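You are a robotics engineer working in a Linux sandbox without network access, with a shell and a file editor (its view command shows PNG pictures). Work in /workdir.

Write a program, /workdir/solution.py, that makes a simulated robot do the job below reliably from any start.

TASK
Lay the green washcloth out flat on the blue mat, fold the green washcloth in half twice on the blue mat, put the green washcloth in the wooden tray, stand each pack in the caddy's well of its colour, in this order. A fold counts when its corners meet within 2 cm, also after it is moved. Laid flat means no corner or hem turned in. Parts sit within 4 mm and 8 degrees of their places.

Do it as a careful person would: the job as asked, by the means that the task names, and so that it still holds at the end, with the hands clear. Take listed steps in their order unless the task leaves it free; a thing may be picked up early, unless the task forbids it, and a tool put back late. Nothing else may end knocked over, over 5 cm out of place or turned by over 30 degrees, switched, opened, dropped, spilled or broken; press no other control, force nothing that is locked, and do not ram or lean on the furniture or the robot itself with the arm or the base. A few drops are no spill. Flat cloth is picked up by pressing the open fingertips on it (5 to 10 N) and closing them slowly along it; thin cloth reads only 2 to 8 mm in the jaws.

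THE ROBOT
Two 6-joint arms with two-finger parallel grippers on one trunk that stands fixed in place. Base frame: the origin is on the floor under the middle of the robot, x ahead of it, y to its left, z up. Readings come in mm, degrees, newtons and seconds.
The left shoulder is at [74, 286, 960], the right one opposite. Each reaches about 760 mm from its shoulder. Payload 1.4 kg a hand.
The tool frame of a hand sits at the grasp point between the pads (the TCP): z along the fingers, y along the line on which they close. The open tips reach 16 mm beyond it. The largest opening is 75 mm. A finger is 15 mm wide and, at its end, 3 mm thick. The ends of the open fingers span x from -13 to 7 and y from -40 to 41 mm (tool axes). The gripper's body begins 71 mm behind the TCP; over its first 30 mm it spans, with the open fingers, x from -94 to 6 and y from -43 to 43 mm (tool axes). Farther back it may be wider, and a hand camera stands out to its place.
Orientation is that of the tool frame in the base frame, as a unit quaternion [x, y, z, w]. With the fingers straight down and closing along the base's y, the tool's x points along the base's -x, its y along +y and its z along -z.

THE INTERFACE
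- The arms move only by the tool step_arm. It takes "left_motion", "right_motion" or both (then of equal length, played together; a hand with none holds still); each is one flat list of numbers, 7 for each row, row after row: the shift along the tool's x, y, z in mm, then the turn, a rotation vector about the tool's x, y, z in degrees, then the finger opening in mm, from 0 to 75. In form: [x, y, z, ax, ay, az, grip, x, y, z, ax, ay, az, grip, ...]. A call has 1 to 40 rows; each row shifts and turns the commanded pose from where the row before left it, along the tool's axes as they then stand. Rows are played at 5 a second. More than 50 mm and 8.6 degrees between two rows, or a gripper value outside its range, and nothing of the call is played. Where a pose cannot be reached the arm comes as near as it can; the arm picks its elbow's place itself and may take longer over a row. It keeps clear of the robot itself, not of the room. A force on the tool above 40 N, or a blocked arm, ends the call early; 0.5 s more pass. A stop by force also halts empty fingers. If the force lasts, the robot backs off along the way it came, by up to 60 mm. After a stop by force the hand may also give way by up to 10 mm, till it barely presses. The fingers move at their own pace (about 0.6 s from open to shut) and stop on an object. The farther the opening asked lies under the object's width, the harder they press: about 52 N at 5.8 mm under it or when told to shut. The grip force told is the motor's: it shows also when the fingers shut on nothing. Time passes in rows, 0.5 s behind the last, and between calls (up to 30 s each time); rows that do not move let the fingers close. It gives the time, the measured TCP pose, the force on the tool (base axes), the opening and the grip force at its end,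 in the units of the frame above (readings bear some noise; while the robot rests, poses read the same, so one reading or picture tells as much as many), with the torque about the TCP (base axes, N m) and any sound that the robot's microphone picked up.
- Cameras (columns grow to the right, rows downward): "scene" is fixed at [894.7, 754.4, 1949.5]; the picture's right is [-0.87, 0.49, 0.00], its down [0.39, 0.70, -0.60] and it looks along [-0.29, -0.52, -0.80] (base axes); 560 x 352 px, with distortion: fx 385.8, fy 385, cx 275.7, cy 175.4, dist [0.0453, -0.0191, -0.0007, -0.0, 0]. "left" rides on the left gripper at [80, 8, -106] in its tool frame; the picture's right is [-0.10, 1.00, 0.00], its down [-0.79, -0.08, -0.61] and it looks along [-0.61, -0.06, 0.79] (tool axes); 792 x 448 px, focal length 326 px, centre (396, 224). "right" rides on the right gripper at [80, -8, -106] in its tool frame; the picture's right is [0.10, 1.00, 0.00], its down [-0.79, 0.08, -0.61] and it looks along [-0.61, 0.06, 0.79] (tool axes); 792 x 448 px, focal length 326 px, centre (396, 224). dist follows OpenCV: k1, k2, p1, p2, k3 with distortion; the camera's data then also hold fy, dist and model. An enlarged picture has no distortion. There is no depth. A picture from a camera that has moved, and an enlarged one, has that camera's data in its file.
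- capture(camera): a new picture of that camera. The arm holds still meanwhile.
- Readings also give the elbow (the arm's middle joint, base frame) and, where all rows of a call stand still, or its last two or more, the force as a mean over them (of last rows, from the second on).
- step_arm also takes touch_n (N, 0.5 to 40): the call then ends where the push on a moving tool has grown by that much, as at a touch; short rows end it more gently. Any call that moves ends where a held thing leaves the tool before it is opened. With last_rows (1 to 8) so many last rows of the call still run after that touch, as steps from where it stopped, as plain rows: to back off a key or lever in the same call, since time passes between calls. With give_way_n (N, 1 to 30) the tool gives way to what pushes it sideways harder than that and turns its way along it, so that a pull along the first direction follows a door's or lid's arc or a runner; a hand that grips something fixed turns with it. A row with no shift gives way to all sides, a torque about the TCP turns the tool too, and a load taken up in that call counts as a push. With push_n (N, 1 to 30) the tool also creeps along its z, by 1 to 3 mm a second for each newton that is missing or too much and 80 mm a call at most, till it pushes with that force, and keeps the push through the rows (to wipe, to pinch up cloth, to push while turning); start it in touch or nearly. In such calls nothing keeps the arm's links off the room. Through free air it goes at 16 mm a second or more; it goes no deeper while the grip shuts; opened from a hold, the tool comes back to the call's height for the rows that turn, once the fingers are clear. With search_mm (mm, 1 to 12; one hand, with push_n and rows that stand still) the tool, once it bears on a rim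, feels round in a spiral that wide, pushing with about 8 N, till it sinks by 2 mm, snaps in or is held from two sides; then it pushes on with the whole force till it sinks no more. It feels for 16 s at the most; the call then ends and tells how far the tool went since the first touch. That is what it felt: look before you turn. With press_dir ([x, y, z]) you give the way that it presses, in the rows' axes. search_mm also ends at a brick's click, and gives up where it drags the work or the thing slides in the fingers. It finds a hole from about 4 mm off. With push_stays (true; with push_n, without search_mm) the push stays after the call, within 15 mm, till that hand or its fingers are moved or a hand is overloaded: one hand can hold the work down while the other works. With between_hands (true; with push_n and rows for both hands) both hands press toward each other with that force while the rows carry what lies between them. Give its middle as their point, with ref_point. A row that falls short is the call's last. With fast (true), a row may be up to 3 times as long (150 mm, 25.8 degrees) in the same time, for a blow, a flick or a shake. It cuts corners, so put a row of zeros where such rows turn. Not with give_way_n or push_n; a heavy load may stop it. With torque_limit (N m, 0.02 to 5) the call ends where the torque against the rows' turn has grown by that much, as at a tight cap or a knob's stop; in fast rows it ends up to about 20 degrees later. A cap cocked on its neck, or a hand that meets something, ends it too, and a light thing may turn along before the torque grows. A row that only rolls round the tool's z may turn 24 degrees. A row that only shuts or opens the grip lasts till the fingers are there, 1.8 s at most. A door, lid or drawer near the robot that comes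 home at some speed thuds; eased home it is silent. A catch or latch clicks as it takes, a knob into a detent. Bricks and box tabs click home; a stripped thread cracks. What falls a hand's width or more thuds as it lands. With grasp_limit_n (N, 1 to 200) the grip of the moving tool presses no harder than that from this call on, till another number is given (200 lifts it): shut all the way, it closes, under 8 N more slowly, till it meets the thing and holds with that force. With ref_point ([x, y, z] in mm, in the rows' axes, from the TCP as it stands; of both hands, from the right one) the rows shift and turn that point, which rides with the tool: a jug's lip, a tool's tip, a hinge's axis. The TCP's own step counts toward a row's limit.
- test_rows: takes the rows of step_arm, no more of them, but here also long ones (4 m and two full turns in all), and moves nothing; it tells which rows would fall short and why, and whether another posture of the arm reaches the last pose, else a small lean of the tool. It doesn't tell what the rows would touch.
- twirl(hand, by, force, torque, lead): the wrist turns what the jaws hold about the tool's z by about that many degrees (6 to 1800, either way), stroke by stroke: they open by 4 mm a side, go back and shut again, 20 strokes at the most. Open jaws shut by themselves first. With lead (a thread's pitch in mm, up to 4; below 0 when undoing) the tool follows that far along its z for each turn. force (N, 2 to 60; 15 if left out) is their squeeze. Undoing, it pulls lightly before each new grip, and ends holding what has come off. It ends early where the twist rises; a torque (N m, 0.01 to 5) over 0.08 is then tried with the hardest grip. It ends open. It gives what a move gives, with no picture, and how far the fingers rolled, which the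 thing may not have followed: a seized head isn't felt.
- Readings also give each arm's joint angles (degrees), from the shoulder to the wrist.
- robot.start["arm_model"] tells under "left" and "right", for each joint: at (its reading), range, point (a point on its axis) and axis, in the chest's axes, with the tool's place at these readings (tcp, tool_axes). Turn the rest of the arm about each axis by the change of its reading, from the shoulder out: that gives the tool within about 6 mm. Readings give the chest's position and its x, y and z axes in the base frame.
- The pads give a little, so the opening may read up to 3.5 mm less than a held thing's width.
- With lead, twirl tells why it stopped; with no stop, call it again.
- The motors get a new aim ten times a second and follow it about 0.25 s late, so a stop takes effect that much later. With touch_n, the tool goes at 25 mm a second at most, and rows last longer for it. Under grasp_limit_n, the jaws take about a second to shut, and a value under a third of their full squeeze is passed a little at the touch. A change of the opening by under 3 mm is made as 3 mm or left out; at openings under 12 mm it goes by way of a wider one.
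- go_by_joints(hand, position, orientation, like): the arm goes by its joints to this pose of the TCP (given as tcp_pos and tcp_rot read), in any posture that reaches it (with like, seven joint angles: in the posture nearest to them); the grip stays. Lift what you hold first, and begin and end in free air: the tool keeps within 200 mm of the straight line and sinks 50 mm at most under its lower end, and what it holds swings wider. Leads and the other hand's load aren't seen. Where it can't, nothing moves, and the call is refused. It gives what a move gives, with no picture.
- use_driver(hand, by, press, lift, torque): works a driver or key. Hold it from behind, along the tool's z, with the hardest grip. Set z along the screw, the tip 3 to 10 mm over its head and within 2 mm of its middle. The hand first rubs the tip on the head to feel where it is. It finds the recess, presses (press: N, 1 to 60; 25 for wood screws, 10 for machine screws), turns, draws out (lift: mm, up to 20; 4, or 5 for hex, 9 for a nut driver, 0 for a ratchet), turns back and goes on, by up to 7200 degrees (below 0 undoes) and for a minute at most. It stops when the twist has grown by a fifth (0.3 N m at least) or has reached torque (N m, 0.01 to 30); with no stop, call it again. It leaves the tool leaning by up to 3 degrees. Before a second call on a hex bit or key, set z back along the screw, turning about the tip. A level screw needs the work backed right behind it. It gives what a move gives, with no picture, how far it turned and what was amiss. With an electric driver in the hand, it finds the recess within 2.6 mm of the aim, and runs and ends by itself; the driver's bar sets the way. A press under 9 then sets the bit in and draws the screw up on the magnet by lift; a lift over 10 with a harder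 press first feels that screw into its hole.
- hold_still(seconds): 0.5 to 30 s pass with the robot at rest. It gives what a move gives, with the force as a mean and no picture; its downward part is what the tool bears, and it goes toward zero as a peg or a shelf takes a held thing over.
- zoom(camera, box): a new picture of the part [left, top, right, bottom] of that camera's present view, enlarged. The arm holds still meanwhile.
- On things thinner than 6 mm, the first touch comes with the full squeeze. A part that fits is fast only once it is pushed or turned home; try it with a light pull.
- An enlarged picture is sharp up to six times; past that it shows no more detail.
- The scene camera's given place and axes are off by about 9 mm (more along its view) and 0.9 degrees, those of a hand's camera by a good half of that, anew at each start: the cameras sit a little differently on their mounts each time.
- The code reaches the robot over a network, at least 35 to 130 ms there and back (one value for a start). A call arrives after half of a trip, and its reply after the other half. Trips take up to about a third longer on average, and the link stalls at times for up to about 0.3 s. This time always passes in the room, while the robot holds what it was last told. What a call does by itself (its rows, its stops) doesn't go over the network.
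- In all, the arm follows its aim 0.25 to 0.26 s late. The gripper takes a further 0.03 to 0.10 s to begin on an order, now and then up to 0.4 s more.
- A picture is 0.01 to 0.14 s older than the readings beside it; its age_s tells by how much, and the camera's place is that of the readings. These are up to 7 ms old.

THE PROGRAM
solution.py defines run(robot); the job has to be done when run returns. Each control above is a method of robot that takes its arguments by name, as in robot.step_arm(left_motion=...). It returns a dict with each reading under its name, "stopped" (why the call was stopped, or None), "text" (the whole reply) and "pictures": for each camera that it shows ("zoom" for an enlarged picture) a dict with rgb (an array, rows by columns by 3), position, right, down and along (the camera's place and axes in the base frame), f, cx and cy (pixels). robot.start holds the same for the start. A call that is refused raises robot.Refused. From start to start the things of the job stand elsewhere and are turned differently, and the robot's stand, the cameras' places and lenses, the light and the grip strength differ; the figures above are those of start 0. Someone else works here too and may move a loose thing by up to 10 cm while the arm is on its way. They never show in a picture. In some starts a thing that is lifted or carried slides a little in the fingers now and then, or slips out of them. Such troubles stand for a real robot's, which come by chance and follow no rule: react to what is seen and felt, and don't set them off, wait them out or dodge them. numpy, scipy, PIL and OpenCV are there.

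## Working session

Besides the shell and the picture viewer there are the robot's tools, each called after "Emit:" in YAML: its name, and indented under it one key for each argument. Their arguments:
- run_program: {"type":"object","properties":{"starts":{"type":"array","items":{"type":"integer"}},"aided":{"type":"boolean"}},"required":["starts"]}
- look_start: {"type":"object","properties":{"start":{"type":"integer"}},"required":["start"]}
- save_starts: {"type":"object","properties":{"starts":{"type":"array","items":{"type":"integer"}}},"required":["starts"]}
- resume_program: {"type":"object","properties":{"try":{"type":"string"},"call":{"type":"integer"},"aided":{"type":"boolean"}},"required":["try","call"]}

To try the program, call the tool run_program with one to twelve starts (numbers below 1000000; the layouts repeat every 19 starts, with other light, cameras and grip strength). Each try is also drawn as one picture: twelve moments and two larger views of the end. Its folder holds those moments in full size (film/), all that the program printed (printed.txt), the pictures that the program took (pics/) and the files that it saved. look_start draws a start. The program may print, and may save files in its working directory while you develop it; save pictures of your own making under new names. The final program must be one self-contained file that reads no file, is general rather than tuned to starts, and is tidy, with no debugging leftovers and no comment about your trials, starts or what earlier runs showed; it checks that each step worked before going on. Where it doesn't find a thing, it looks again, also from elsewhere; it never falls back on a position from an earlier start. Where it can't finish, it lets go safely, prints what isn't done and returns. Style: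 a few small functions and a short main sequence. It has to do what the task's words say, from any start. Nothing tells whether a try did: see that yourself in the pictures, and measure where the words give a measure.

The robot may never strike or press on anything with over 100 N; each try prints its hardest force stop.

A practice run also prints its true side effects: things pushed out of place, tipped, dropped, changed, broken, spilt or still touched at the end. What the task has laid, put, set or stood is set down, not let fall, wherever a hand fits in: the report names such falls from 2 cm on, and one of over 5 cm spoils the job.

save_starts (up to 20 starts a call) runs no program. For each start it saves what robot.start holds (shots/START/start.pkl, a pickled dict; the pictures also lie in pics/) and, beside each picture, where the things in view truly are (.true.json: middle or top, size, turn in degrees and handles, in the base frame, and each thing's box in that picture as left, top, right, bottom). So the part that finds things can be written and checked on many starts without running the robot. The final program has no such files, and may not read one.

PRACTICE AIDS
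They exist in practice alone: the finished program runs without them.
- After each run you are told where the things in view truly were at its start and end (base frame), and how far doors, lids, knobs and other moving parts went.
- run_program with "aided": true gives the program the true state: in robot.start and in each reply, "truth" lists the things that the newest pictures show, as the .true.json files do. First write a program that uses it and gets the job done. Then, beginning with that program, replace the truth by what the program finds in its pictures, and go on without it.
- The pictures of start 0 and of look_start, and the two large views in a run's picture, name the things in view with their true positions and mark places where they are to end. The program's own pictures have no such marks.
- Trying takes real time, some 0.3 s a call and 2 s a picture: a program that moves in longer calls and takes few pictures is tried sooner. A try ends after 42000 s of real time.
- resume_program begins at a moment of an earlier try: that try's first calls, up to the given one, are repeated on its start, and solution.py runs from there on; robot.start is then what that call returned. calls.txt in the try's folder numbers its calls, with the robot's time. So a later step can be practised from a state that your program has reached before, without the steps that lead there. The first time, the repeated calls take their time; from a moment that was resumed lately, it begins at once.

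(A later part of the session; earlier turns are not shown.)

```bash
cd /workdir && wc -l src/*.py dev/harness.py && cat src/a_core.py
```

```text
  409 src/a_core.py
  181 src/b_calib.py
   91 src/c_room.py
   89 src/c_sight.py
   79 src/d_pinch.py
  171 src/e_clothsight.py
  263 src/f_cloth.py
  218 src/g_packsight.py
  277 src/h_packs.py
  123 dev/harness.py
 1901 total
"""Flatten, fold and put away a washcloth, then stand six packs in the wells of their colour.

Lengths are in mm and angles in degrees. A pose is a pair (position, rotation matrix) in the base frame.
"""
import itertools

import cv2
import numpy as np
from scipy.ndimage import map_coordinates, minimum_filter1d
from scipy.optimize import least_squares
from scipy.spatial import cKDTree
from scipy.spatial.transform import Rotation

# ---------------------------------------------------------------- the robot and the things

JOINT_RANGE = np.array([[-148, 173], [-88, 118], [28, 175], [-88, 88], [2, 178], [-118, 118]], float)
UPPER_ARM, FOREARM, WRIST, HAND = 264.0, np.array([-60.0, 0, 245]), 74.0, np.array([44.0, 0, 166.3])
JOINT_LAG = np.array([0.26, 0.8, 0.7, 0.5, 0.4, 0.43])    # how far friction keeps a joint behind its aim
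JOINT_PLAY = np.array([0.07, 0.0, 0.04, 0.0, 0.05, 0.0])
# An arm's errors: joint zeros (6), base shift (3), camera shift (3), camera turn (3), base lean (2).
USUAL_ERRORS = np.array([0, 0.9, -0.3] + [0] * 13 + [-0.8])
ERROR_SPREAD = np.array([0.4, 0.6, 0.6, 3, 3, 3, 10, 7, 8, 4, 4, 5, 0.5, 0.5, 0.5, 0.3, 0.3])
TIP = np.array([0.0, 0, 16])                              # the fingers' end, in the tool frame
TABLE = 740.0
MAT_TOP, MAT_SIZE = TABLE + 1, np.array([416.0, 376.0])
UP = np.array([0, 0, 1.0])
PICTURE = np.array([792, 448])


class GiveUp(Exception):
    """A step could not be done."""


# ---------------------------------------------------------------- geometry

def turn(axis, degrees):
    c, s = np.cos(np.radians(degrees)), np.sin(np.radians(degrees))
    return np.array({'x': [[1, 0, 0], [0, c, -s], [0, s, c]],
                     'y': [[c, 0, s], [0, 1, 0], [-s, 0, c]],
                     'z': [[c, -s, 0], [s, c, 0], [0, 0, 1]]}[axis])


def facing(yaw, tilt=0.0):
    """The hand with level jaws, its fingers leaning by tilt from straight down toward the heading yaw."""
    return turn('z', yaw) @ turn('y', 180 - tilt)


def rotvec(matrix):
    return Rotation.from_matrix(matrix).as_rotvec(degrees=True)


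def rotmat(vector):
    return Rotation.from_rotvec(vector, degrees=True).as_matrix()


def norm(v):
    return np.linalg.norm(v, axis=-1)


def unit(v):
    return v / (np.linalg.norm(v, axis=-1, keepdims=True) + 1e-12)


def heading(v):
    return np.degrees(np.arctan2(v[1], v[0]))


def toward(degrees):
    return np.array([np.cos(np.radians(degrees)), np.sin(np.radians(degrees))])


def wrap(degrees, period=360):
    return (degrees + period / 2) % period - period / 2


def at(xy, z):
    return np.array([xy[0], xy[1], z], float)


def shifted(pose, shift):
    return pose[0] + shift, pose[1]


def between(a, b, part):
    return a[0] + (b[0] - a[0]) * part, a[1] @ rotmat(rotvec(a[1].T @ b[1]) * part)


def rows_between(a, b, shift, angle):
    return int(np.ceil(max(norm(b[0] - a[0]) / shift, norm(rotvec(a[1].T @ b[1])) / angle, 1) - 1e-6))


def within_range(q):
    return np.clip(q, JOINT_RANGE[:, 0] + 0.5, JOINT_RANGE[:, 1] - 0.5)


def rectangle(centre, size, yaw):
    corners = np.array([[-1, -1], [1, -1], [1, 1], [-1, 1]]) * np.asarray(size) / 2
    return np.asarray(centre)[:2] + corners @ turn('z', yaw)[:2, :2].T


# ---------------------------------------------------------------- one arm

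class Arm:
    """An arm's kinematics, with the errors that lie between its readings and where it truly is."""

    def __init__(self, name):
        self.name, self.side = name, 1 if name == 'left' else -1
        self.base = np.array([60.0, 300.0 * self.side, 960.0])
        self.errors = USUAL_ERRORS
        self.way = np.zeros(6)          # the way that each joint last turned
        self.lag, self.droop = JOINT_LAG, np.zeros(6)
        along, right = unit(np.array([-0.6095, -0.0605 * self.side, 0.7905])), [-0.0975 * self.side, 0.9952, 0]
        down = unit(np.cross(along, right))
        self.mount = np.array([80.0, 8 * self.side, -106]), np.array([np.cross(down, along), down, along]).T
        self.sightings, self.fingers = [], []
        self.stopped = False
        self.joints = self.sent = self.aim = self.grip = self.width = self.force = self.lens = None

    def links(self, q):
        """Shoulder, elbow and the two wrist points, then the tool's pose."""
        R = turn('z', -self.side * q[0])
        points = [self.base + R[:, 0] * 20]
        for angle, link in zip(q[1:4], (UP * UPPER_ARM, FOREARM, UP * WRIST)):
            R = R @ turn('y', angle)
            points.append(points[-1] + R @ link)
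        R = R @ turn('x', -self.side * (q[4] - 90)) @ turn('z', -self.side * q[5])
        return points, (points[-1] + R @ HAND, R)

    def forward(self, q):
        return self.links(q)[1]

    def inverse(self, pose):
        wrist = pose[0] - pose[1] @ HAND - self.base
        azimuth = heading(wrist)
        R = turn('z', -azimuth) @ pose[1]
        pitch = heading([R[2, 2], R[0, 2]]) % 360
        R = turn('y', -pitch) @ R
        swing = heading([R[2, 2], -R[1, 2]])
        roll = heading((turn('x', -swing) @ R)[:, 0])
        span = np.array([wrist[2], norm(wrist[:2]) - 20]) - WRIST * toward(pitch)
        fore = norm(FOREARM)
        cosine = (span @ span - UPPER_ARM ** 2 - fore ** 2) / (2 * UPPER_ARM * fore)
        bend = np.degrees(np.arccos(np.clip(cosine, -1, 1)))
        shoulder = heading(span) - heading([UPPER_ARM, 0] + fore * toward(bend))
        elbow = bend + heading([FOREARM[2], -FOREARM[0]])
        return np.array([-self.side * azimuth, shoulder, elbow, pitch - shoulder - elbow,
                         90 - self.side * swing, -self.side * roll])

    def sag(self, q):
        """How far the weight of the hand bends the elbow and the wrist."""
        points, (p, R) = self.links(q)
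        out = toward(-self.side * q[0])
        hand = (p + R @ [-35, 0, -90])[:2] @ out
        elbow, wrist = points[1][:2] @ out, points[2][:2] @ out
        return np.array([0, 0, 0.002 * (hand - elbow) + 0.0025 * (wrist - elbow), 0.003 * (hand - wrist), 0, 0])

    def true_pose(self, q, way, errors):
        p, R = self.forward(q + errors[:6] + self.sag(q) - JOINT_PLAY * way)
        lean = turn('x', errors[15]) @ turn('y', errors[16])
        return self.base + errors[6:9] + lean @ (p - self.base), lean @ R

    def camera_mount(self, errors):
        return self.mount[0] + errors[9:12], rotmat(errors[12:15]) @ self.mount[1]

    def camera_pose(self, pose, errors=None):
        place, axes = self.camera_mount(self.errors if errors is None else errors)
        return pose[0] + pose[1] @ place, pose[1] @ axes

    def readings_for(self, pose):
        lean = turn('x', self.errors[15]) @ turn('y', self.errors[16])
        q = self.inverse((self.base + (pose[0] - self.base - self.errors[6:9]) @ lean, lean.T @ pose[1]))
        return q - self.errors[:6] - self.sag(q)

    def reaches(self, pose, margin=3.0):
        q = self.readings_for(pose)
        return bool(np.all((q > JOINT_RANGE[:, 0] + margin) & (q < JOINT_RANGE[:, 1] - margin)))

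    def leaned(self, pose):
        """The pose, leaned outward about the fingertips by as little as brings it within reach."""
        tip = pose[0] + pose[1] @ TIP
        axis = at(toward(self.bearing(tip) - 90), 0)
        for angle in np.arange(0, 70, 0.5):
            R = rotmat(axis * angle) @ pose[1]
            if self.reaches((tip - R @ TIP, R), 2):
                return tip - R @ TIP, R
        raise GiveUp(f'a place is out of the {self.name} hand\'s reach')

    def bearing(self, point):
        return heading(np.asarray(point)[:2] - self.base[:2])

    @property
    def pose(self):
        return self.true_pose(self.joints, self.way, self.errors)

    @property
    def tip(self):
        p, R = self.pose
        return p + R @ TIP

    def read(self, reply):
        read = np.array(reply[self.name + '_tcp_pos']), Rotation.from_quat(reply[self.name + '_tcp_rot']).as_matrix()
        told = np.delete(np.array(reply[self.name + '_joint angles'], float), 2)
        self.joints = least_squares(lambda q: np.r_[self.forward(q)[0] - read[0], (q - told) * 2], told).x
        self.width, self.force = reply[self.name + '_gripper_width'], np.array(reply[self.name + '_force'])

    def forget_command(self):
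        self.sent, self.aim = self.joints.copy(), self.pose

    def row_to(self, q):
        (p0, R0), (p1, R1) = self.forward(self.sent), self.forward(q)
        self.sent = q
        return [*(R0.T @ (p1 - p0)), *rotvec(R0.T @ R1), self.grip]


# ---------------------------------------------------------------- pictures

class View:
    """A picture together with the pose of its camera."""

    def __init__(self, picture, pose=None):
        self.rgb = np.ascontiguousarray(picture['rgb'])
        self.hsv = cv2.cvtColor(cv2.GaussianBlur(self.rgb, (0, 0), 0.8), cv2.COLOR_RGB2HSV)
        self.focal = np.array([picture['f'], picture.get('fy', picture['f'])])
        self.centre = np.array([picture['cx'], picture['cy']]) - 0.5
        self.place, self.axes = pose or (np.array(picture['position']),
                                         np.array([picture['right'], picture['down'], picture['along']]).T)

    def rays(self, pixels):
        """Directions in the camera's own axes."""
        flat = (np.asarray(pixels, float) - self.centre) / self.focal
        return np.concatenate([flat, np.ones(flat.shape[:-1] + (1,))], -1)

    def on_level(self, pixels, z):
        rays = self.rays(pixels) @ self.axes.T
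        return self.place + rays * ((z - self.place[2]) / np.minimum(rays[..., 2:], -1e-3))

    def pixels(self, points):
        local = (np.asarray(points, float) - self.place) @ self.axes
        return local[..., :2] / np.maximum(local[..., 2:], 1e-3) * self.focal + self.centre

    def inside(self, pixels, margin=0):
        return np.all((pixels >= margin) & (pixels <= np.array(self.rgb.shape[1::-1]) - 1 - margin), -1)

    def coloured(self, hue, spread, saturation, value=35):
        off = np.abs(wrap(self.hsv[..., 0].astype(float) - hue, 180))
        return (off <= spread) & (self.hsv[..., 1] >= saturation) & (self.hsv[..., 2] >= value)


def sample(image, pixels):
    return map_coordinates(image.astype(np.float32), [pixels[..., 1], pixels[..., 0]], order=1, mode='nearest')


def morph(mask, operation, size):
    disc = cv2.getStructuringElement(cv2.MORPH_ELLIPSE, (size, size))
    return cv2.morphologyEx(mask.astype(np.uint8), operation, disc) > 0


def outlines(mask, least_area):
    """The outer contours of a mask's blobs, the largest first."""
    found, _ = cv2.findContours(mask.astype(np.uint8), cv2.RETR_EXTERNAL, cv2.CHAIN_APPROX_NONE)
    return [c[:, 0].astype(float) for c in sorted(found, key=cv2.contourArea, reverse=True)
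            if cv2.contourArea(c) >= least_area]


def sharpen_outline(outline, image, reach=4.0):
    """Move each point of an outline to where the image falls most steeply outward; also gives the normals."""
    along = unit(np.roll(outline, -4, 0) - np.roll(outline, 4, 0))
    normals = np.c_[-along[:, 1], along[:, 0]]
    steps = np.arange(-reach, reach + 0.1, 0.25)
    fall = -np.gradient(sample(image, outline[:, None] + normals[:, None] * steps[:, None]), axis=1)
    weight = np.clip(fall - 0.5 * fall.max(1, keepdims=True), 0, None) + 1e-9
    return outline + normals * ((weight @ steps) / weight.sum(1))[:, None], normals


# ---------------------------------------------------------------- moving

class Rig:
    """Both arms, moved in true poses."""

    def __init__(self, robot):
        self.robot = robot
        self.left, self.right = self.arms = Arm('left'), Arm('right')
        for arm in self.arms:
            arm.read(robot.start)
            arm.forget_command()
            arm.grip = min(75.0, arm.width)
            arm.lens = {key: robot.start['pictures'][arm.name][key] for key in ('f', 'cx', 'cy')}
        self.mat = None     # x, y and yaw
        self.wall = self.tray = None

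    def other(self, arm):
        return self.right if arm is self.left else self.left

    def play(self, rows, **options):
        """Play rows; tells whether all of them ran as given."""
        for first in range(0, len(next(iter(rows.values()))), 40):
            motions = {arm.name + '_motion': [float(x) for row in part[first:first + 40] for x in row]
                       for arm, part in rows.items()}
            self.reply = self.robot.step_arm(**motions, **options)
            for arm in self.arms:
                arm.read(self.reply)
            astray = [arm for arm in rows if first + 40 >= len(rows[arm])
                      and np.abs(arm.sent - arm.joints).max() > 6 and not options]
            if self.reply['stopped'] or 'short' in self.reply['text'] or astray:
                for arm in rows:
                    arm.forget_command()
                    arm.stopped = True
                return False
        return True

    def follow(self, paths, rest=0, **options):
        """Play one row for each set of joint readings, aiming ahead of each joint by its friction."""
        goals = {}
        for arm, path in paths.items():
            goals[arm], last = [], arm.readings_for(arm.aim)
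            for q in map(within_range, path):
                arm.way = np.clip(arm.way + (q - last) / 0.1, -1, 1)
                goals[arm].append(within_range(q + arm.droop + (arm.lag + JOINT_PLAY) * arm.way))
                last = q
            goals[arm] += ([goals[arm][-1]] + [within_range(last + arm.droop + JOINT_PLAY * arm.way)] * rest)[:rest]
            arm.aim = arm.true_pose(last, 0, arm.errors)
        rows = {arm: [] for arm in paths}
        for step in zip(*goals.values()):
            parts = max(rows_between(arm.forward(arm.sent), arm.forward(q), 46, 8) for arm, q in zip(goals, step))
            for arm, q in zip(goals, step):
                rows[arm] += [arm.row_to(q) for q in np.linspace(arm.sent, q, parts + (parts > 1) + 1)[1:]]
        return self.play(rows, **options)

    def move(self, routes, step=25.0, rest=0, **options):
        """Take hands along straight lines through their lists of poses, in step with each other."""
        paths = {arm: [] for arm in routes}
        last = {arm: arm.aim for arm in routes}
        for poses in zip(*routes.values()):
            goal = dict(zip(routes, poses))
            count = max(rows_between(last[arm], goal[arm], step, 5.5) for arm in routes)
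            for arm in routes:
                paths[arm] += [arm.readings_for(arm.leaned(between(last[arm], goal[arm], (k + 1) / count)))
                               for k in range(count)]
            last = goal
        return self.follow(paths, rest, **options)

    def swing(self, goals, step=36.0, rest=2):
        """Take hands to poses by turning their joints evenly, without dipping on the way."""
        for arm in goals:
            self.renew_command(arm)
            arm.lag, arm.droop = JOINT_LAG, np.zeros(6)
        ends = {arm: (arm.readings_for(arm.aim), arm.readings_for(arm.leaned(pose))) for arm, pose in goals.items()}
        count = 1
        for arm, (a, b) in ends.items():
            poses = [arm.forward(q) for q in np.linspace(a, b, 11)]
            for (p0, R0), (p1, R1) in zip(poses, poses[1:]):
                count = max(count, 10 * norm(p1 - p0) / step, 10 * norm(rotvec(R0.T @ R1)) / 5.5)
        paths = {}
        for arm, (a, b) in ends.items():
            path = np.linspace(a, b, int(np.ceil(count)) + 1)
            poses = [arm.true_pose(q, 0, arm.errors) for q in path]
            floors = np.linspace(poses[0][0][2], poses[-1][0][2], len(poses))
            paths[arm] = [q if pose[0][2] > floor - 1 else arm.readings_for(arm.leaned((at(pose[0], floor), pose[1])))
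                          for q, pose, floor in zip(path, poses, floors)][1:]
        return self.follow(paths, rest)

    def renew_command(self, arm):
        """After a stop the robot's own commanded pose is unknown: set it anew."""
        if arm.stopped:
            p, R = arm.forward(arm.sent)
            try:
                arm.read(self.robot.go_by_joints(hand=arm.name, position=p.tolist(),
                                                 orientation=Rotation.from_matrix(R).as_quat().tolist()))
                arm.stopped = False
            except self.robot.Refused:
                pass

    def settle(self, arms, within=1.5, tries=4):
        """Nudge the joints until the fingertips are where they were aimed, learning their friction and load."""
        for _ in range(tries):
            off = [arm for arm in arms if norm(arm.tip - arm.aim[0] - arm.aim[1] @ TIP) > within]
            if not off:
                return True
            rows = {}
            for arm in off:
                miss = np.clip(arm.readings_for(arm.aim) + JOINT_PLAY * arm.way - arm.joints, -0.8, 0.8)
                arm.droop = np.clip(arm.droop + 0.45 * miss * arm.way ** 2, -1, 1)
                arm.lag = np.clip(arm.lag + 0.45 * miss * arm.way, 0.3 * JOINT_LAG, 1.8 * JOINT_LAG)
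                push = np.clip(miss / 0.12, -1, 1) ** 3
                arm.way = np.where(np.abs(push) > 0.5, np.sign(miss), arm.way)
                goal = arm.readings_for(arm.aim) + arm.droop + JOINT_PLAY * arm.way
                rows[arm] = [arm.row_to(within_range(q)) for q in [goal + arm.lag * push] * 3 + [goal]]
            self.play(rows)
        return False

    def set_grip(self, arms, width, rows=1, **options):
        """Bring the jaws to an opening, evenly over so many rows."""
        steps = {arm: np.linspace(arm.grip, width, rows + 1)[1:] for arm in arms}
        for arm in arms:
            arm.grip = width
        sway = 0.6 * (-1) ** np.arange(rows + rows % 2)     # rows that do not move would each wait for the fingers
        return self.play({arm: [[x, 0, 0, 0, 0, 0, w] for x, w in zip([*sway, 0], [*steps[arm], width, width])]
                          for arm in arms}, **options)

    def look(self, arm, box=None):
        if box is None:
            picture = self.robot.capture(camera=arm.name)['pictures'][arm.name]
        else:
            picture = self.robot.zoom(camera=arm.name, box=[int(x) for x in box])['pictures']['zoom']
        view = View(picture, arm.camera_pose(arm.pose))
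        view.arm, view.joints, view.way, view.width = arm, arm.joints.copy(), arm.way.copy(), arm.width
        return view
```

```bash
cd /workdir && cat src/d_pinch.py src/e_clothsight.py src/f_cloth.py
```

```text
# ---------------------------------------------------------------- handling the cloth

HOVER = TABLE + 75
PINCH_HEIGHTS = (TABLE - 5, HOVER)


def on_mat(rig, ideal, size):
    """The place nearest to the ideal one where a rectangle of this size lies well within the mat."""
    axes, room = turn('z', rig.mat[2])[:2, :2], (MAT_SIZE - size) / 2 - 12
    return rig.mat[:2] + axes @ np.clip((ideal - rig.mat[:2]) @ axes, -room, room)


def cloth_blocks(rig):
    """What the hands keep clear of while they work on the cloth: the packs' side of the table and the tray's walls."""
    walls = [Block(rig.tray.centre + (TRAY / 2 - 3) * toward(rig.tray.yaw + k), TRAY_TOP, (6, TRAY), rig.tray.yaw + k)
             for k in range(0, 360, 90)]
    return [Block(rig.mat[:2] + 485 * toward(rig.mat[2] - 90), 855, (1500, 600), rig.mat[2])] + walls


def holds(arm):
    return arm.grip == 0 and arm.width > 0.9


def press_depth(arm, point):
    """How far below the table to aim for a press of about 7 N: the arm is softer the farther out it is."""
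    return np.clip(7.0 * (norm(point[:2] - arm.base[:2]) / 330) ** 1.6 - 2, 2, 9)


def hover(rig, spots, width):
    """Bring open hands over their spots, each given as (point, orientation); an idle hand is parked first."""
    for arm in rig.arms:
        if arm not in spots and norm(arm.aim[0] - parked(arm)[0]) > 30:
            rig.swing({arm: parked(arm)})
        arm.grip = width if arm in spots else arm.grip
    return rig.swing({arm: tip_pose(p, HOVER, R) for arm, (p, R) in spots.items()})


def pinch(rig, spots):
    """Press the open fingertips on the cloth, close them slowly and ease off; tells whether all hands hold."""
    rig.move({arm: [tip_pose(p, TABLE + 28, R)] for arm, (p, R) in spots.items()}, 20, rest=2)
    rig.settle(spots, 2.0, 1)
    rig.move({arm: [tip_pose(p, MAT_TOP - press_depth(arm, p), R)] for arm, (p, R) in spots.items()}, 7)
    rig.set_grip(spots, 0, rows=12)
    rig.move({arm: [tip_pose(p, TABLE + 14, R)] for arm, (p, R) in spots.items()}, 8)
    return all(holds(arm) for arm in spots)


def let_go(rig, arms, width=30.0):
    rig.set_grip(arms, width, rows=3)
    rig.move({arm: [shifted(arm.aim, UP * 25), shifted(arm.aim, UP * max(30, HOVER + 35 - arm.tip[2]))] for arm in arms}, 15)


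def slip_out(rig, arm, width):
    """Open a leaning hand without pressing its lower finger down, and draw it back along its fingers."""
    jaws = arm.aim[1][:, 1]
    arm.grip = width
    rig.move({arm: [shifted(arm.aim, jaws * np.clip(3 * jaws[2], -1, 1) * (width - arm.width) / 2)]}, 4, rest=2)
    back = -35 * arm.aim[1][:, 2]
    rig.move({arm: [shifted(arm.aim, back * [1.3, 1.3, 1]), shifted(arm.aim, back + UP * 60)]}, 12)


def set_down(rig, arms):
    """After a miss or a slip: take the empty hands away, and lay down what the others still hold."""
    for arm in sorted(arms, key=holds):
        if holds(arm) and arm.tip[2] > TABLE + 35:
            spot = on_mat(rig, np.array([350, 130 * arm.side]), 100)
            rig.swing({arm: tip_pose(spot, TABLE + 20, facing(arm.bearing(spot)))}, 22)
        let_go(rig, [arm], max(30.0, arm.grip))
        rig.swing({arm: parked(arm)})
    return False


def carry_together(rig, grips, stops, step=25.0):
    """Carry with both hands: grips are their (offset, orientation) from the middle, stops its (place, yaw, height)."""
    routes = {arm: [tip_pose(middle + turn('z', yaw)[:2, :2] @ offset, z, turn('z', yaw) @ R) for middle, yaw, z in stops]
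              for arm, (offset, R) in grips.items()}
    return rig.move(routes, step, rest=1) and all(holds(arm) for arm in grips)


# ---------------------------------------------------------------- seeing the cloth and the tray

CLOTH, TRAY, TRAY_TOP, TRAY_FLOOR = 254.0, 205.0, TABLE + 40, TABLE + 5
ONE_LAYER, TWO_LAYERS, FOUR_LAYERS = (TABLE + 4,), (TABLE + 7,), (TABLE + 6, TABLE + 16)    # heights of the outline


def is_cloth(view):
    red, green, blue = cv2.split(cv2.GaussianBlur(view.rgb, (0, 0), 0.8).astype(float))
    return green - np.maximum(red, blue) > 0.15 * green + 2


def is_tray(view):
    return morph(view.coloured(26, 12, 46), cv2.MORPH_CLOSE, 5)


class Shape:
    """An outline on the table, counter-clockwise, with the smallest rectangle round it."""

    def __init__(self, outline, levels, unseen):
        self.levels, self.unseen = levels, unseen
        self.area = cv2.contourArea(outline.astype(np.float32), oriented=True)
        outline, self.area = outline[::1 if self.area > 0 else -1], abs(self.area)
        run = np.r_[0, np.cumsum(norm(np.diff(outline, axis=0)))]
        self.outline = np.array([np.interp(np.arange(0, run[-1], 2.0), run, part) for part in outline.T]).T
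        centre, size, yaw = cv2.minAreaRect(self.outline.astype(np.float32))
        self.centre, self.yaw = np.array(centre), wrap(yaw, 90)
        self.size = np.array(size if abs(wrap(yaw, 180)) < 45 else size[::-1])
        self.box = rectangle(self.centre, self.size, self.yaw)      # near right, far right, far left, near left

    def angles(self, reach):
        """The inner angle at each point, between the chords to the points so many mm before and after it."""
        before, after = (np.roll(self.outline, k * reach // 2, 0) - self.outline for k in (1, -1))
        return (heading(before.T) - heading(after.T)) % 360

    def corners(self):
        """The outline's corners in their order, as (index, the way inward, how unlike a cloth's own corner it is)."""
        fine, wide = self.angles(10), self.angles(28)
        both, found = fine + wide, []
        for k in np.nonzero((both == minimum_filter1d(both, 21, mode='wrap')) & (wide < 132))[0]:
            flanks = self.outline[[k - 17, (k + 17) % len(both)]] - self.outline[k]
            found.append((k, unit(unit(flanks).sum(0)), max(0, fine[k] - 100) + abs(wide[k] - 85)))
        return found

    def fills(self, low, high, slack):
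        """Whether it is a rectangle with sides in these ranges, whose corners lack no more than the slack."""
        lacking = max(norm(self.outline - corner).min() for corner in self.box)
        return bool(np.all((self.size > low) & (self.size < high)) and lacking < slack and not len(self.unseen))


def shapes(rig, views, is_thing, levels):
    """The things of one colour to the left of the packs, the largest first; each part is taken from the best picture."""
    step, layers = 2.0, []
    grids = np.array([level_grid(rig.mat[:2] - [330, 200], rig.mat[:2] + [420, 660], step, z) for z in levels])
    for view in views:
        shown = seen_on(view, ~hidden_by_hand(view), grids).all(0)
        layers.append((shown, shown * sample(is_thing(view), view.pixels(grids)).min(0)))
    known, cover = np.zeros(grids.shape[1:3], bool), np.zeros(grids.shape[1:3])
    for shown, thing in sorted(layers, key=lambda layer: -layer[1].sum()):
        known, cover = known | shown, np.where(known, cover, thing)
    cover, found = cv2.GaussianBlur(cover, (0, 0), 0.6), []
    for cells in outlines(cover > 0.5, 4000 / step ** 2):
        cut = sample(morph(~known, cv2.MORPH_DILATE, 5), cells) > 0.5
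        outline = grids[0, 0, 0, :2] + step * sharpen_outline(cells, cover, 2.0)[0][:, ::-1]
        found.append(Shape(outline, levels, outline[cut]))
    return found


def blank_view(arm, pose, width=0.0):
    view = View({'rgb': np.zeros((*PICTURE[::-1], 3), np.uint8), **arm.lens}, arm.camera_pose(pose))
    view.arm, view.width = arm, width
    return view


def best_view(rig, arm, points):
    """The pose from which a camera sees most of the points past shut or open fingers, from as steeply as may be."""
    view, opened = (blank_view(arm, parked(arm), width) for width in (0, 75))
    free, (place, axes) = ~hidden_by_hand(view) | ~hidden_by_hand(opened), arm.camera_mount(arm.errors)
    middle, options = (points.min(0) + points.max(0)) / 2, []
    for off, tilt, ahead, aside in itertools.product(range(-90, 91, 30), range(-30, 41, 10), (22, 28, 34), (-18, 0, 18)):
        R = facing(arm.bearing(middle) + off, tilt)
        ray, view.axes = R @ turn('y', -ahead) @ turn('x', aside)[:, 2], R @ axes
        for height in (280, 320, 360, 400, 440) if ray[2] < -0.5 else ():
            view.place = middle + ray * height / ray[2]
            pixels = view.pixels(points)
            columns, rows = pixels[view.inside(pixels, 6)].astype(int).T
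            cost = np.degrees(np.arccos(-ray[2])) + 0.02 * height + 0.04 * abs(off) + 0.1 * abs(aside)
            options.append((cost - 160 * free[rows, columns].sum() / len(points), (view.place - R @ place, R)))
    for _, pose in sorted(options, key=lambda option: option[0]):
        if pose[0][0] > 225 and arm.side * pose[0][1] > -90 and arm.reaches(pose, 5) and clearance(pose, 75, [rig.wall]) > 40:
            return pose
    raise GiveUp('a part of the table cannot be looked at')


def ring(centre, radius, z):
    return np.array([at(centre + radius * toward(angle), z) for angle in range(0, 360, 10)])


def see(rig, find, places, radius):
    """Look at places in turn until find gives a shape, and then from as many sides as it takes to see all of it."""
    arm, views, places = rig.left, [], list(places)
    wanted = ring(places.pop(0), radius, TABLE)
    for _ in range(len(places) + 4):
        arm.grip = 0.0
        rig.swing({arm: best_view(rig, arm, wanted), rig.right: parked(rig.right)})
        for width in (0, 75):
            if width:
                rig.set_grip([arm], width, rows=4)
            views.append(rig.look(arm))
            shape = find(views)
            if shape is not None and not len(shape.unseen):
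                return shape
        if shape is not None:
            wanted = np.concatenate([ring(point, 45, TABLE)[::6] for point in shape.unseen[::1 + len(shape.unseen) // 12]]
                                    + [ring(shape.centre, shape.size.mean() / 2, TABLE)])
        elif places:
            wanted = ring(places.pop(0), radius, TABLE)
    return shape


def table_places(rig):
    return [rig.mat[:2] + offset for offset in ([0, 0], [-60, 340], [200, 300], [80, 520])]


def see_cloth(rig, levels=ONE_LAYER):
    def find(views):
        return next(iter(shapes(rig, views, is_cloth, levels)), None)

    rough = find([View(rig.robot.capture(camera='scene')['pictures']['scene'])])
    places = table_places(rig) if rough is None else [rough.centre] + table_places(rig)
    cloth = see(rig, find, places, 190 if rough is None else min(190, norm(rough.size) / 2 + 20))
    if cloth is None:
        raise GiveUp('the washcloth was not found')
    return cloth


def tray_in(rig, views):
    """The brown shape that is most like the tray's square, or like a part of it where it is not all seen."""
    found = [shape for shape in shapes(rig, views, is_tray, (TABLE + 3, TRAY_TOP - 2))
             if shape.fills(TRAY - 20, TRAY + 15, 25) or len(shape.unseen) and shape.size.max() < 1.45 * TRAY]
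    return min(found, key=lambda shape: np.abs(shape.size - TRAY).sum() + len(shape.unseen), default=None)


def see_tray(rig, views=()):
    rough = tray_in(rig, views) or rig.tray
    places = ([rough.centre] if rough else []) + table_places(rig)[::-1]
    tray = see(rig, lambda views: tray_in(rig, views), places, 165)
    if tray is None or len(tray.unseen):
        raise GiveUp('the wooden tray was not found')
    rig.tray = tray


def realign(cloth, view, point, radius):
    """How the outline near a point must shift and turn to lie on the edges that a picture shows; None if it won't."""
    free = ~morph(hidden_by_hand(view), cv2.MORPH_DILATE, 7)
    edges = np.concatenate([np.zeros((0, 2))] + outlines(is_cloth(view), 300))
    edges = view.on_level(edges[view.inside(edges, 2) & (sample(free, edges) > 0.5)], cloth.levels[0])[:, :2]
    near = cloth.outline[norm(cloth.outline - point) < radius]
    near = near[seen_on(view, free, np.c_[near, np.full(len(near), cloth.levels[0])])] - point
    if len(edges) < 20 or len(near) < 12:
        return None
    tree = cKDTree(edges)

    def score(fits):
        moved = np.array([near @ turn('z', fit[2])[:2, :2].T + fit[:2] for fit in fits])
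        gaps = tree.query(point + moved, distance_upper_bound=40)[0]
        return np.mean(1 / (1 + (gaps / 3) ** 2), 1) - 0.002 * norm(fits[:, :2]) - 0.004 * np.abs(fits[:, 2])

    fit, agreement = climb(score, [0, 0, 0], [7, 7, 2], 6)
    return fit if agreement > 0.42 else None


# ---------------------------------------------------------------- laying the cloth flat

CORNER_INSET = 22.0


def flat_place(rig):
    return on_mat(rig, np.array([417, 10]), CLOTH)


def lies_flat(rig, cloth):
    """Whether the cloth is a whole square, laid where and how the folds need it."""
    return (cloth.fills(CLOTH - 11, CLOTH + 12, 11) and cloth.area > 0.95 * cloth.size.prod()
            and abs(cloth.yaw - rig.mat[2]) < 9 and norm(cloth.centre - flat_place(rig)) < 40 and within_mat(rig, cloth))


def within_mat(rig, cloth):
    return Block(rig.mat, 0, MAT_SIZE, rig.mat[2]).distance(np.c_[cloth.outline, np.full(len(cloth.outline), -99)]).max() < 3


def hem_plans(rig, cloth):
    """Ways for both hands to take the ends of a straight hem that faces the robot, as (cost, spots, their distance)."""
    blocks = cloth_blocks(rig)
    for ends in itertools.permutations(cloth.corners(), 2):
        (i, _, _), (j, _, _) = ends
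        hem = np.roll(cloth.outline, -i, 0)[:(j - i) % len(cloth.outline) + 1]
        yaw = wrap(heading(hem[-1] - hem[0]) + 90)
        bow = np.abs((hem - hem[0]) @ toward(yaw)).max()
        if not (232 < 2 * len(hem) < 285 and norm(hem[-1] - hem[0]) > 215 and bow < 30 and abs(yaw) < 75):
            continue
        spots, cost = {}, bow + abs(yaw) / 3
        for arm, (k, inward, blunt) in zip(rig.arms, ends):
            point = cloth.outline[k] + CORNER_INSET * inward
            poses = hand_poses(arm, point, PINCH_HEIGHTS, yaw - 15 * arm.side, blocks, 50, 0)
            if poses and tilt_of(poses[0][1]) < 40 and blunt < 70:
                spots[arm], cost = (point, poses[0][1]), cost + poses[0][0] + blunt
        if len(spots) == 2:
            yield cost, spots, min(216, 2 * len(hem) - 36)


def lay_by_hem(rig, spots, span):
    """Lift the cloth by two corners till it hangs, and lay it on the mat by drawing it toward the robot."""
    hover(rig, spots, 50)
    if not pinch(rig, spots):
        return set_down(rig, rig.arms)
    left, right = (spots[arm][0] for arm in rig.arms)
    start, turned, yaw = (left + right) / 2, heading(left - right) - 90, rig.mat[2]
    ahead = toward(yaw)
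    hem = flat_place(rig) - ahead * CLOTH / 2
    stops = [(start + (hem + 150 * ahead - start) * part, turned + wrap(yaw - turned) * part, TABLE + 70 + 200 * part)
             for part in np.linspace(0, 1, 5)]
    stops += [(hem + ahead * out, yaw, TABLE + up)
              for out, up in ((270, 265), (270, 235), (170, 130), (60, 45), (17, 20), (17, 8))]
    grips = {arm: (np.array([0, arm.side * span / 2]), facing(-15 * arm.side)) for arm in rig.arms}
    if not carry_together(rig, grips, stops):
        return set_down(rig, rig.arms)
    let_go(rig, rig.arms)
    return True


def drag_plans(rig, cloth):
    """Ways to draw the cloth out by a corner, onto the mat or back off it, as (cost, hand, spot, last pose)."""
    blocks, place = cloth_blocks(rig), flat_place(rig)
    goals = ((place + [48, -70], 0), (np.array([max(340, rig.mat[0] - 110), rig.mat[1] + 400]), 25))
    grips = [(cloth.outline[k] + CORNER_INSET * inward, inward, blunt) for k, inward, blunt in cloth.corners()]
    grips += [(p + 25 * unit(cloth.centre - p), unit(cloth.centre - p), 130) for p in cloth.outline[::40]]
    for (point, inward, blunt), (goal, dearer), arm in itertools.product(grips, goals, rig.arms):
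        if max(norm(point - arm.base[:2]), norm(goal - arm.base[:2])) > 720:
            continue
        against = abs(wrap(heading(goal - point) - heading(point - cloth.centre)))
        cost = blunt + dearer + 0.4 * against + 0.4 * max(0, 260 - norm(goal - point))
        for awkward, R in hand_poses(arm, point, PINCH_HEIGHTS, heading(inward), blocks, 50, 45, 180)[:1]:
            yaw = yaw_of(R) + np.clip(wrap(heading(point - goal) - heading(inward)), -45, 45)
            for later, last in hand_poses(arm, goal, [TABLE + 12], yaw, blocks, 30, 90)[:1]:
                yield cost + 0.6 * awkward + 0.3 * later, arm, (point, R), tip_pose(goal, TABLE + 28, last)


def drag(rig, arm, spot, last, high):
    """Draw the cloth low over the table, where it springs open as it trails; a stack is first hung up."""
    hover(rig, {arm: spot}, 50)
    if not pinch(rig, {arm: spot}):
        return set_down(rig, [arm])
    point, R = spot
    way = np.linspace(at(point, TRAY_TOP), at(last[0], TRAY_TOP), 30)
    high = high or min(block.distance(way).min() for block in cloth_blocks(rig)[1:]) < 25
    if not (rig.move({arm: [tip_pose(point, TABLE + (240 if high else 28), R)]}) and rig.swing({arm: last}, 25, 0)):
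        return set_down(rig, [arm])
    rig.move({arm: [shifted(arm.aim, -UP * 16)]}, rest=1)
    let_go(rig, [arm])
    return True


def lay_flat(rig):
    """Draw the cloth open by its corners until a hem can be taken, and lay it out by that; gives its outline."""
    chance, areas, lays = np.random.default_rng(0), [], 0
    for attempt in range(18):
        cloth = see_cloth(rig)
        if lies_flat(rig, cloth):
            return cloth

        def cheapest(plans):
            return min(plans, key=lambda plan: plan[0] + chance.normal(0, 5 * attempt), default=None)

        areas.append(cloth.area / CLOTH ** 2)
        plan = cheapest(hem_plans(rig, cloth)) if lays < 2 and areas[-1] > 0.6 else None
        lays = lays + 1 if plan else 0
        if plan:
            lay_by_hem(rig, *plan[1:])
            continue
        plan = cheapest(drag_plans(rig, cloth))
        if plan:
            drag(rig, *plan[1:], high=areas[-1] < 0.33 or attempt % 3 == 2 and areas[-1] < 0.62)
    raise GiveUp('the washcloth could not be laid flat')


# ---------------------------------------------------------------- folding it and putting it away

STRIP = np.array([130.0, CLOTH + 8])
FLAP_WIDTH, FLAP_INSET, FLAP_LEAN = 48.0, 20.0, 50.0
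FOLDS = ({'foot': 42.0, 'rise': 85.0, 'aside': 7.0}, {'foot': 42.0, 'rise': 78.0, 'aside': 0.0})


def take_exactly(rig, arm, cloth, spot, width, radius):
    """Pinch at a spot that the hand's camera has checked from just above; gives the point, or None if that fails."""
    hover(rig, {arm: spot}, width)
    fit = realign(cloth, rig.look(arm), spot[0], radius)
    if fit is not None and pinch(rig, {arm: (spot[0] + fit[:2], spot[1])}):
        return spot[0] + fit[:2]
    set_down(rig, [arm])
    return None


def flap_poses(arm, middle, yaw, way):
    """A hand's first and last orientation for folding about a middle, to the left (way 1) or the right, and their cost."""
    across = way * toward(yaw + 90)
    first = leaning(arm, middle - across * (CLOTH / 2 - FLAP_INSET), PINCH_HEIGHTS, yaw, most=48)
    for tilt in range(0, 49, 3) if first is not None else ():
        last = turn('z', yaw) @ turn('x', -way * FLAP_LEAN) @ facing(0, tilt)
        if all(arm.reaches(tip_pose(middle + across * out, z, last)) for out, z in ((85, TABLE + 15), (85, TABLE + 100))):
            return max(tilt, 1.2 * tilt_of(first)), first, last
    return np.inf, None, None


def fold(rig, arm, cloth, middle, way, foot, rise, aside):
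    """Carry one end of the cloth over to the other, leaning the hand so that the flap springs open flat."""
    _, first, last = flap_poses(arm, middle, cloth.yaw, way)
    ahead, across = toward(cloth.yaw), way * toward(cloth.yaw + 90)
    start = middle - across * (cloth.size[1] / 2 - FLAP_INSET)
    start = None if first is None else take_exactly(rig, arm, cloth, (start, first), FLAP_WIDTH, 150)
    if start is None:
        return False
    end = middle + across * cloth.size[1] / 2

    def arc(parts, shift):
        poses, goal = [], end + shift - across * foot + ahead * aside
        for part in parts:
            R = between((start, first), (start, last), part)[1]
            point = start + (goal - start) * (1 - np.cos(np.pi * part)) / 2
            poses.append((at(point, TABLE + 18 + rise * np.sin(np.pi * part)) - R @ TIP, R))
        return rig.move({arm: poses}, 15, rest=1) and holds(arm)

    if not arc(np.linspace(0.1, 0.8, 8), -15 * across):
        return set_down(rig, [arm])
    fit = realign(cloth, rig.look(arm), end, 150)
    arc([0.9, 1], -15 * across if fit is None else fit[:2])
    slip_out(rig, arm, 36)
    return True


def fold_once(rig, cloth):
    """Fold sideways with whichever hand reaches better; gives the heading in which the open edge lies, or None."""
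    arm = min(rig.arms, key=lambda arm: flap_poses(arm, cloth.centre, cloth.yaw, arm.side)[0])
    how = {**FOLDS[0], 'aside': FOLDS[0]['aside'] * arm.side}
    return cloth.yaw + 90 * arm.side if fold(rig, arm, cloth, cloth.centre, arm.side, **how) else None


def second_fold_plans(rig):
    """Where and how the strip may lie for a fold to the left, as (cost, hand, the strip's middle, its heading)."""
    for arm, yaw in itertools.product(rig.arms, range(-30, 37, 6)):
        size = np.ptp(rectangle((0, 0), STRIP, yaw - rig.mat[2]), axis=0)
        middle = on_mat(rig, arm.base[:2] + 400 * toward(yaw - 35 * arm.side), size)
        middle = on_mat(rig, np.array([max(middle[0], 385), middle[1]]), size)
        cost = flap_poses(arm, middle - 14 * toward(yaw), yaw, 1)[0]
        yield cost + 0.15 * abs(yaw) + 8 * (arm is rig.right), arm, middle, yaw


def slide(rig, cloth, goal, turned):
    """Press the open fingertips on the cloth, and slide it to a goal while turning it by so many degrees."""
    plans, long = [], turn('z', cloth.yaw)[:2, cloth.size.argmax()]
    for arm, along, off in itertools.product(rig.arms, (0, -35, 35, -70, 70), range(-60, 61, 15)):
        ends = cloth.centre + along * long, goal + along * turn('z', turned)[:2, :2] @ long
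        yaw = arm.bearing(cloth.centre) + off - turned / 2
        Rs = [leaning(arm, point, PINCH_HEIGHTS, yaw + part * turned, most=42) for part, point in enumerate(ends)]
        if all(R is not None and clearance(tip_pose(point, TABLE, R), 70, cloth_blocks(rig)) > 9 for point, R in zip(ends, Rs)):
            plans.append((max(map(tilt_of, Rs)) + 0.2 * abs(along) + 0.1 * abs(off), arm, ends, Rs))
    if not plans:
        return False
    _, arm, ends, Rs = min(plans, key=lambda plan: plan[0])
    hover(rig, {arm: (ends[0], Rs[0])}, 70)
    first, last = (tip_pose(point, MAT_TOP + SLIDE_PRESS - press_depth(arm, point), R) for point, R in zip(ends, Rs))
    rig.move({arm: [shifted(first, UP * 30), first]}, 10)
    rig.move({arm: [last]}, 10, rest=1)
    rig.move({arm: [shifted(last, UP * 25), shifted(last, UP * 100)]}, 15)
    return True


SLIDE_PRESS = 6.0


def turn_strip(rig, strip, opening):
    """Slide the strip round till its open edge faces the robot; gives the hand for the next fold."""
    _, arm, middle, yaw = min(second_fold_plans(rig), key=lambda plan: plan[0])
    slide(rig, strip, middle, wrap(yaw + 180 - strip.yaw - wrap(opening - strip.yaw + 45) // 90 * 90))
    return arm


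def fold_again(rig, arm, strip):
    middle = strip.centre - toward(strip.yaw) * (strip.size[0] / 2 - 50)
    return fold(rig, arm, strip, middle, 1, **FOLDS[1])


def tray_plans(rig, arm):
    """Ways to end with the pad inside the tray, as (cost, the way from the held corner across the pad, last pose)."""
    tray, blocks = rig.tray, cloth_blocks(rig)
    for off, nearer, z in itertools.product(range(-45, 46, 5), (0, 12, 24), range(12, 46, 8)):
        yaw = arm.bearing(tray.centre) + off
        middle = tray.centre - toward(arm.bearing(tray.centre)) * nearer
        corners = (rectangle(middle, (120, 120), yaw + 45) - tray.centre) @ turn('z', tray.yaw)[:2, :2]
        room, point = TRAY / 2 - 5 - np.abs(corners).max(), middle - toward(yaw) * (85 - CORNER_INSET)
        R = leaning(arm, point, [TRAY_FLOOR + z], yaw, most=62) if room > 8 else None
        if R is not None and clearance(tip_pose(point, TRAY_FLOOR + z, R), 40, blocks) > 6:
            yield 0.8 * z + 0.6 * tilt_of(R) - room + 0.1 * abs(off), toward(yaw), tip_pose(point, TRAY_FLOOR + z, R)


def nearest_in_reach(arm, pose):
    for back in range(0, 300, 8):
        try:
            return arm.leaned(shifted(pose, -back * at(toward(arm.bearing(pose[0])), 0)))
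        except GiveUp:
            continue
    return pose


def into_tray(rig, pad):
    """Squeeze the corner where the cloth's four corners lie, and lay the pad in the tray by drawing it back."""
    arm, inward = rig.left, toward(pad.yaw - 45)
    point = pad.box[3] + CORNER_INSET * inward
    grasp = hand_poses(arm, point, PINCH_HEIGHTS, heading(inward), cloth_blocks(rig), 72, 15)
    plan = min(tray_plans(rig, arm), key=lambda plan: plan[0], default=None)
    if not grasp or plan is None:
        return False
    point = take_exactly(rig, arm, pad, (point, grasp[0][1]), 72, 70)
    if point is None:
        return False
    _, across, last = plan
    lay = [nearest_in_reach(arm, shifted(last, at(across * out, up))) for out, up in ((140, 185), (140, 160), (100, 115), (40, 45))]
    lift = [tip_pose(point + inward * out, TABLE + up, grasp[0][1]) for out, up in ((0, 50), (70, 200))]
    if not (rig.move({arm: lift}, 15) and rig.swing({arm: lay[0]}, 20) and rig.move({arm: lay[1:] + [last]}, 15, rest=1)):
        return set_down(rig, [arm])
    rig.set_grip([arm], 45, rows=4)
    rig.move({arm: [shifted(arm.aim, UP * 12 - 15 * arm.aim[1][:, 2]), shifted(arm.aim, UP * 80 - 40 * arm.aim[1][:, 2])]}, 12)
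    return True
```

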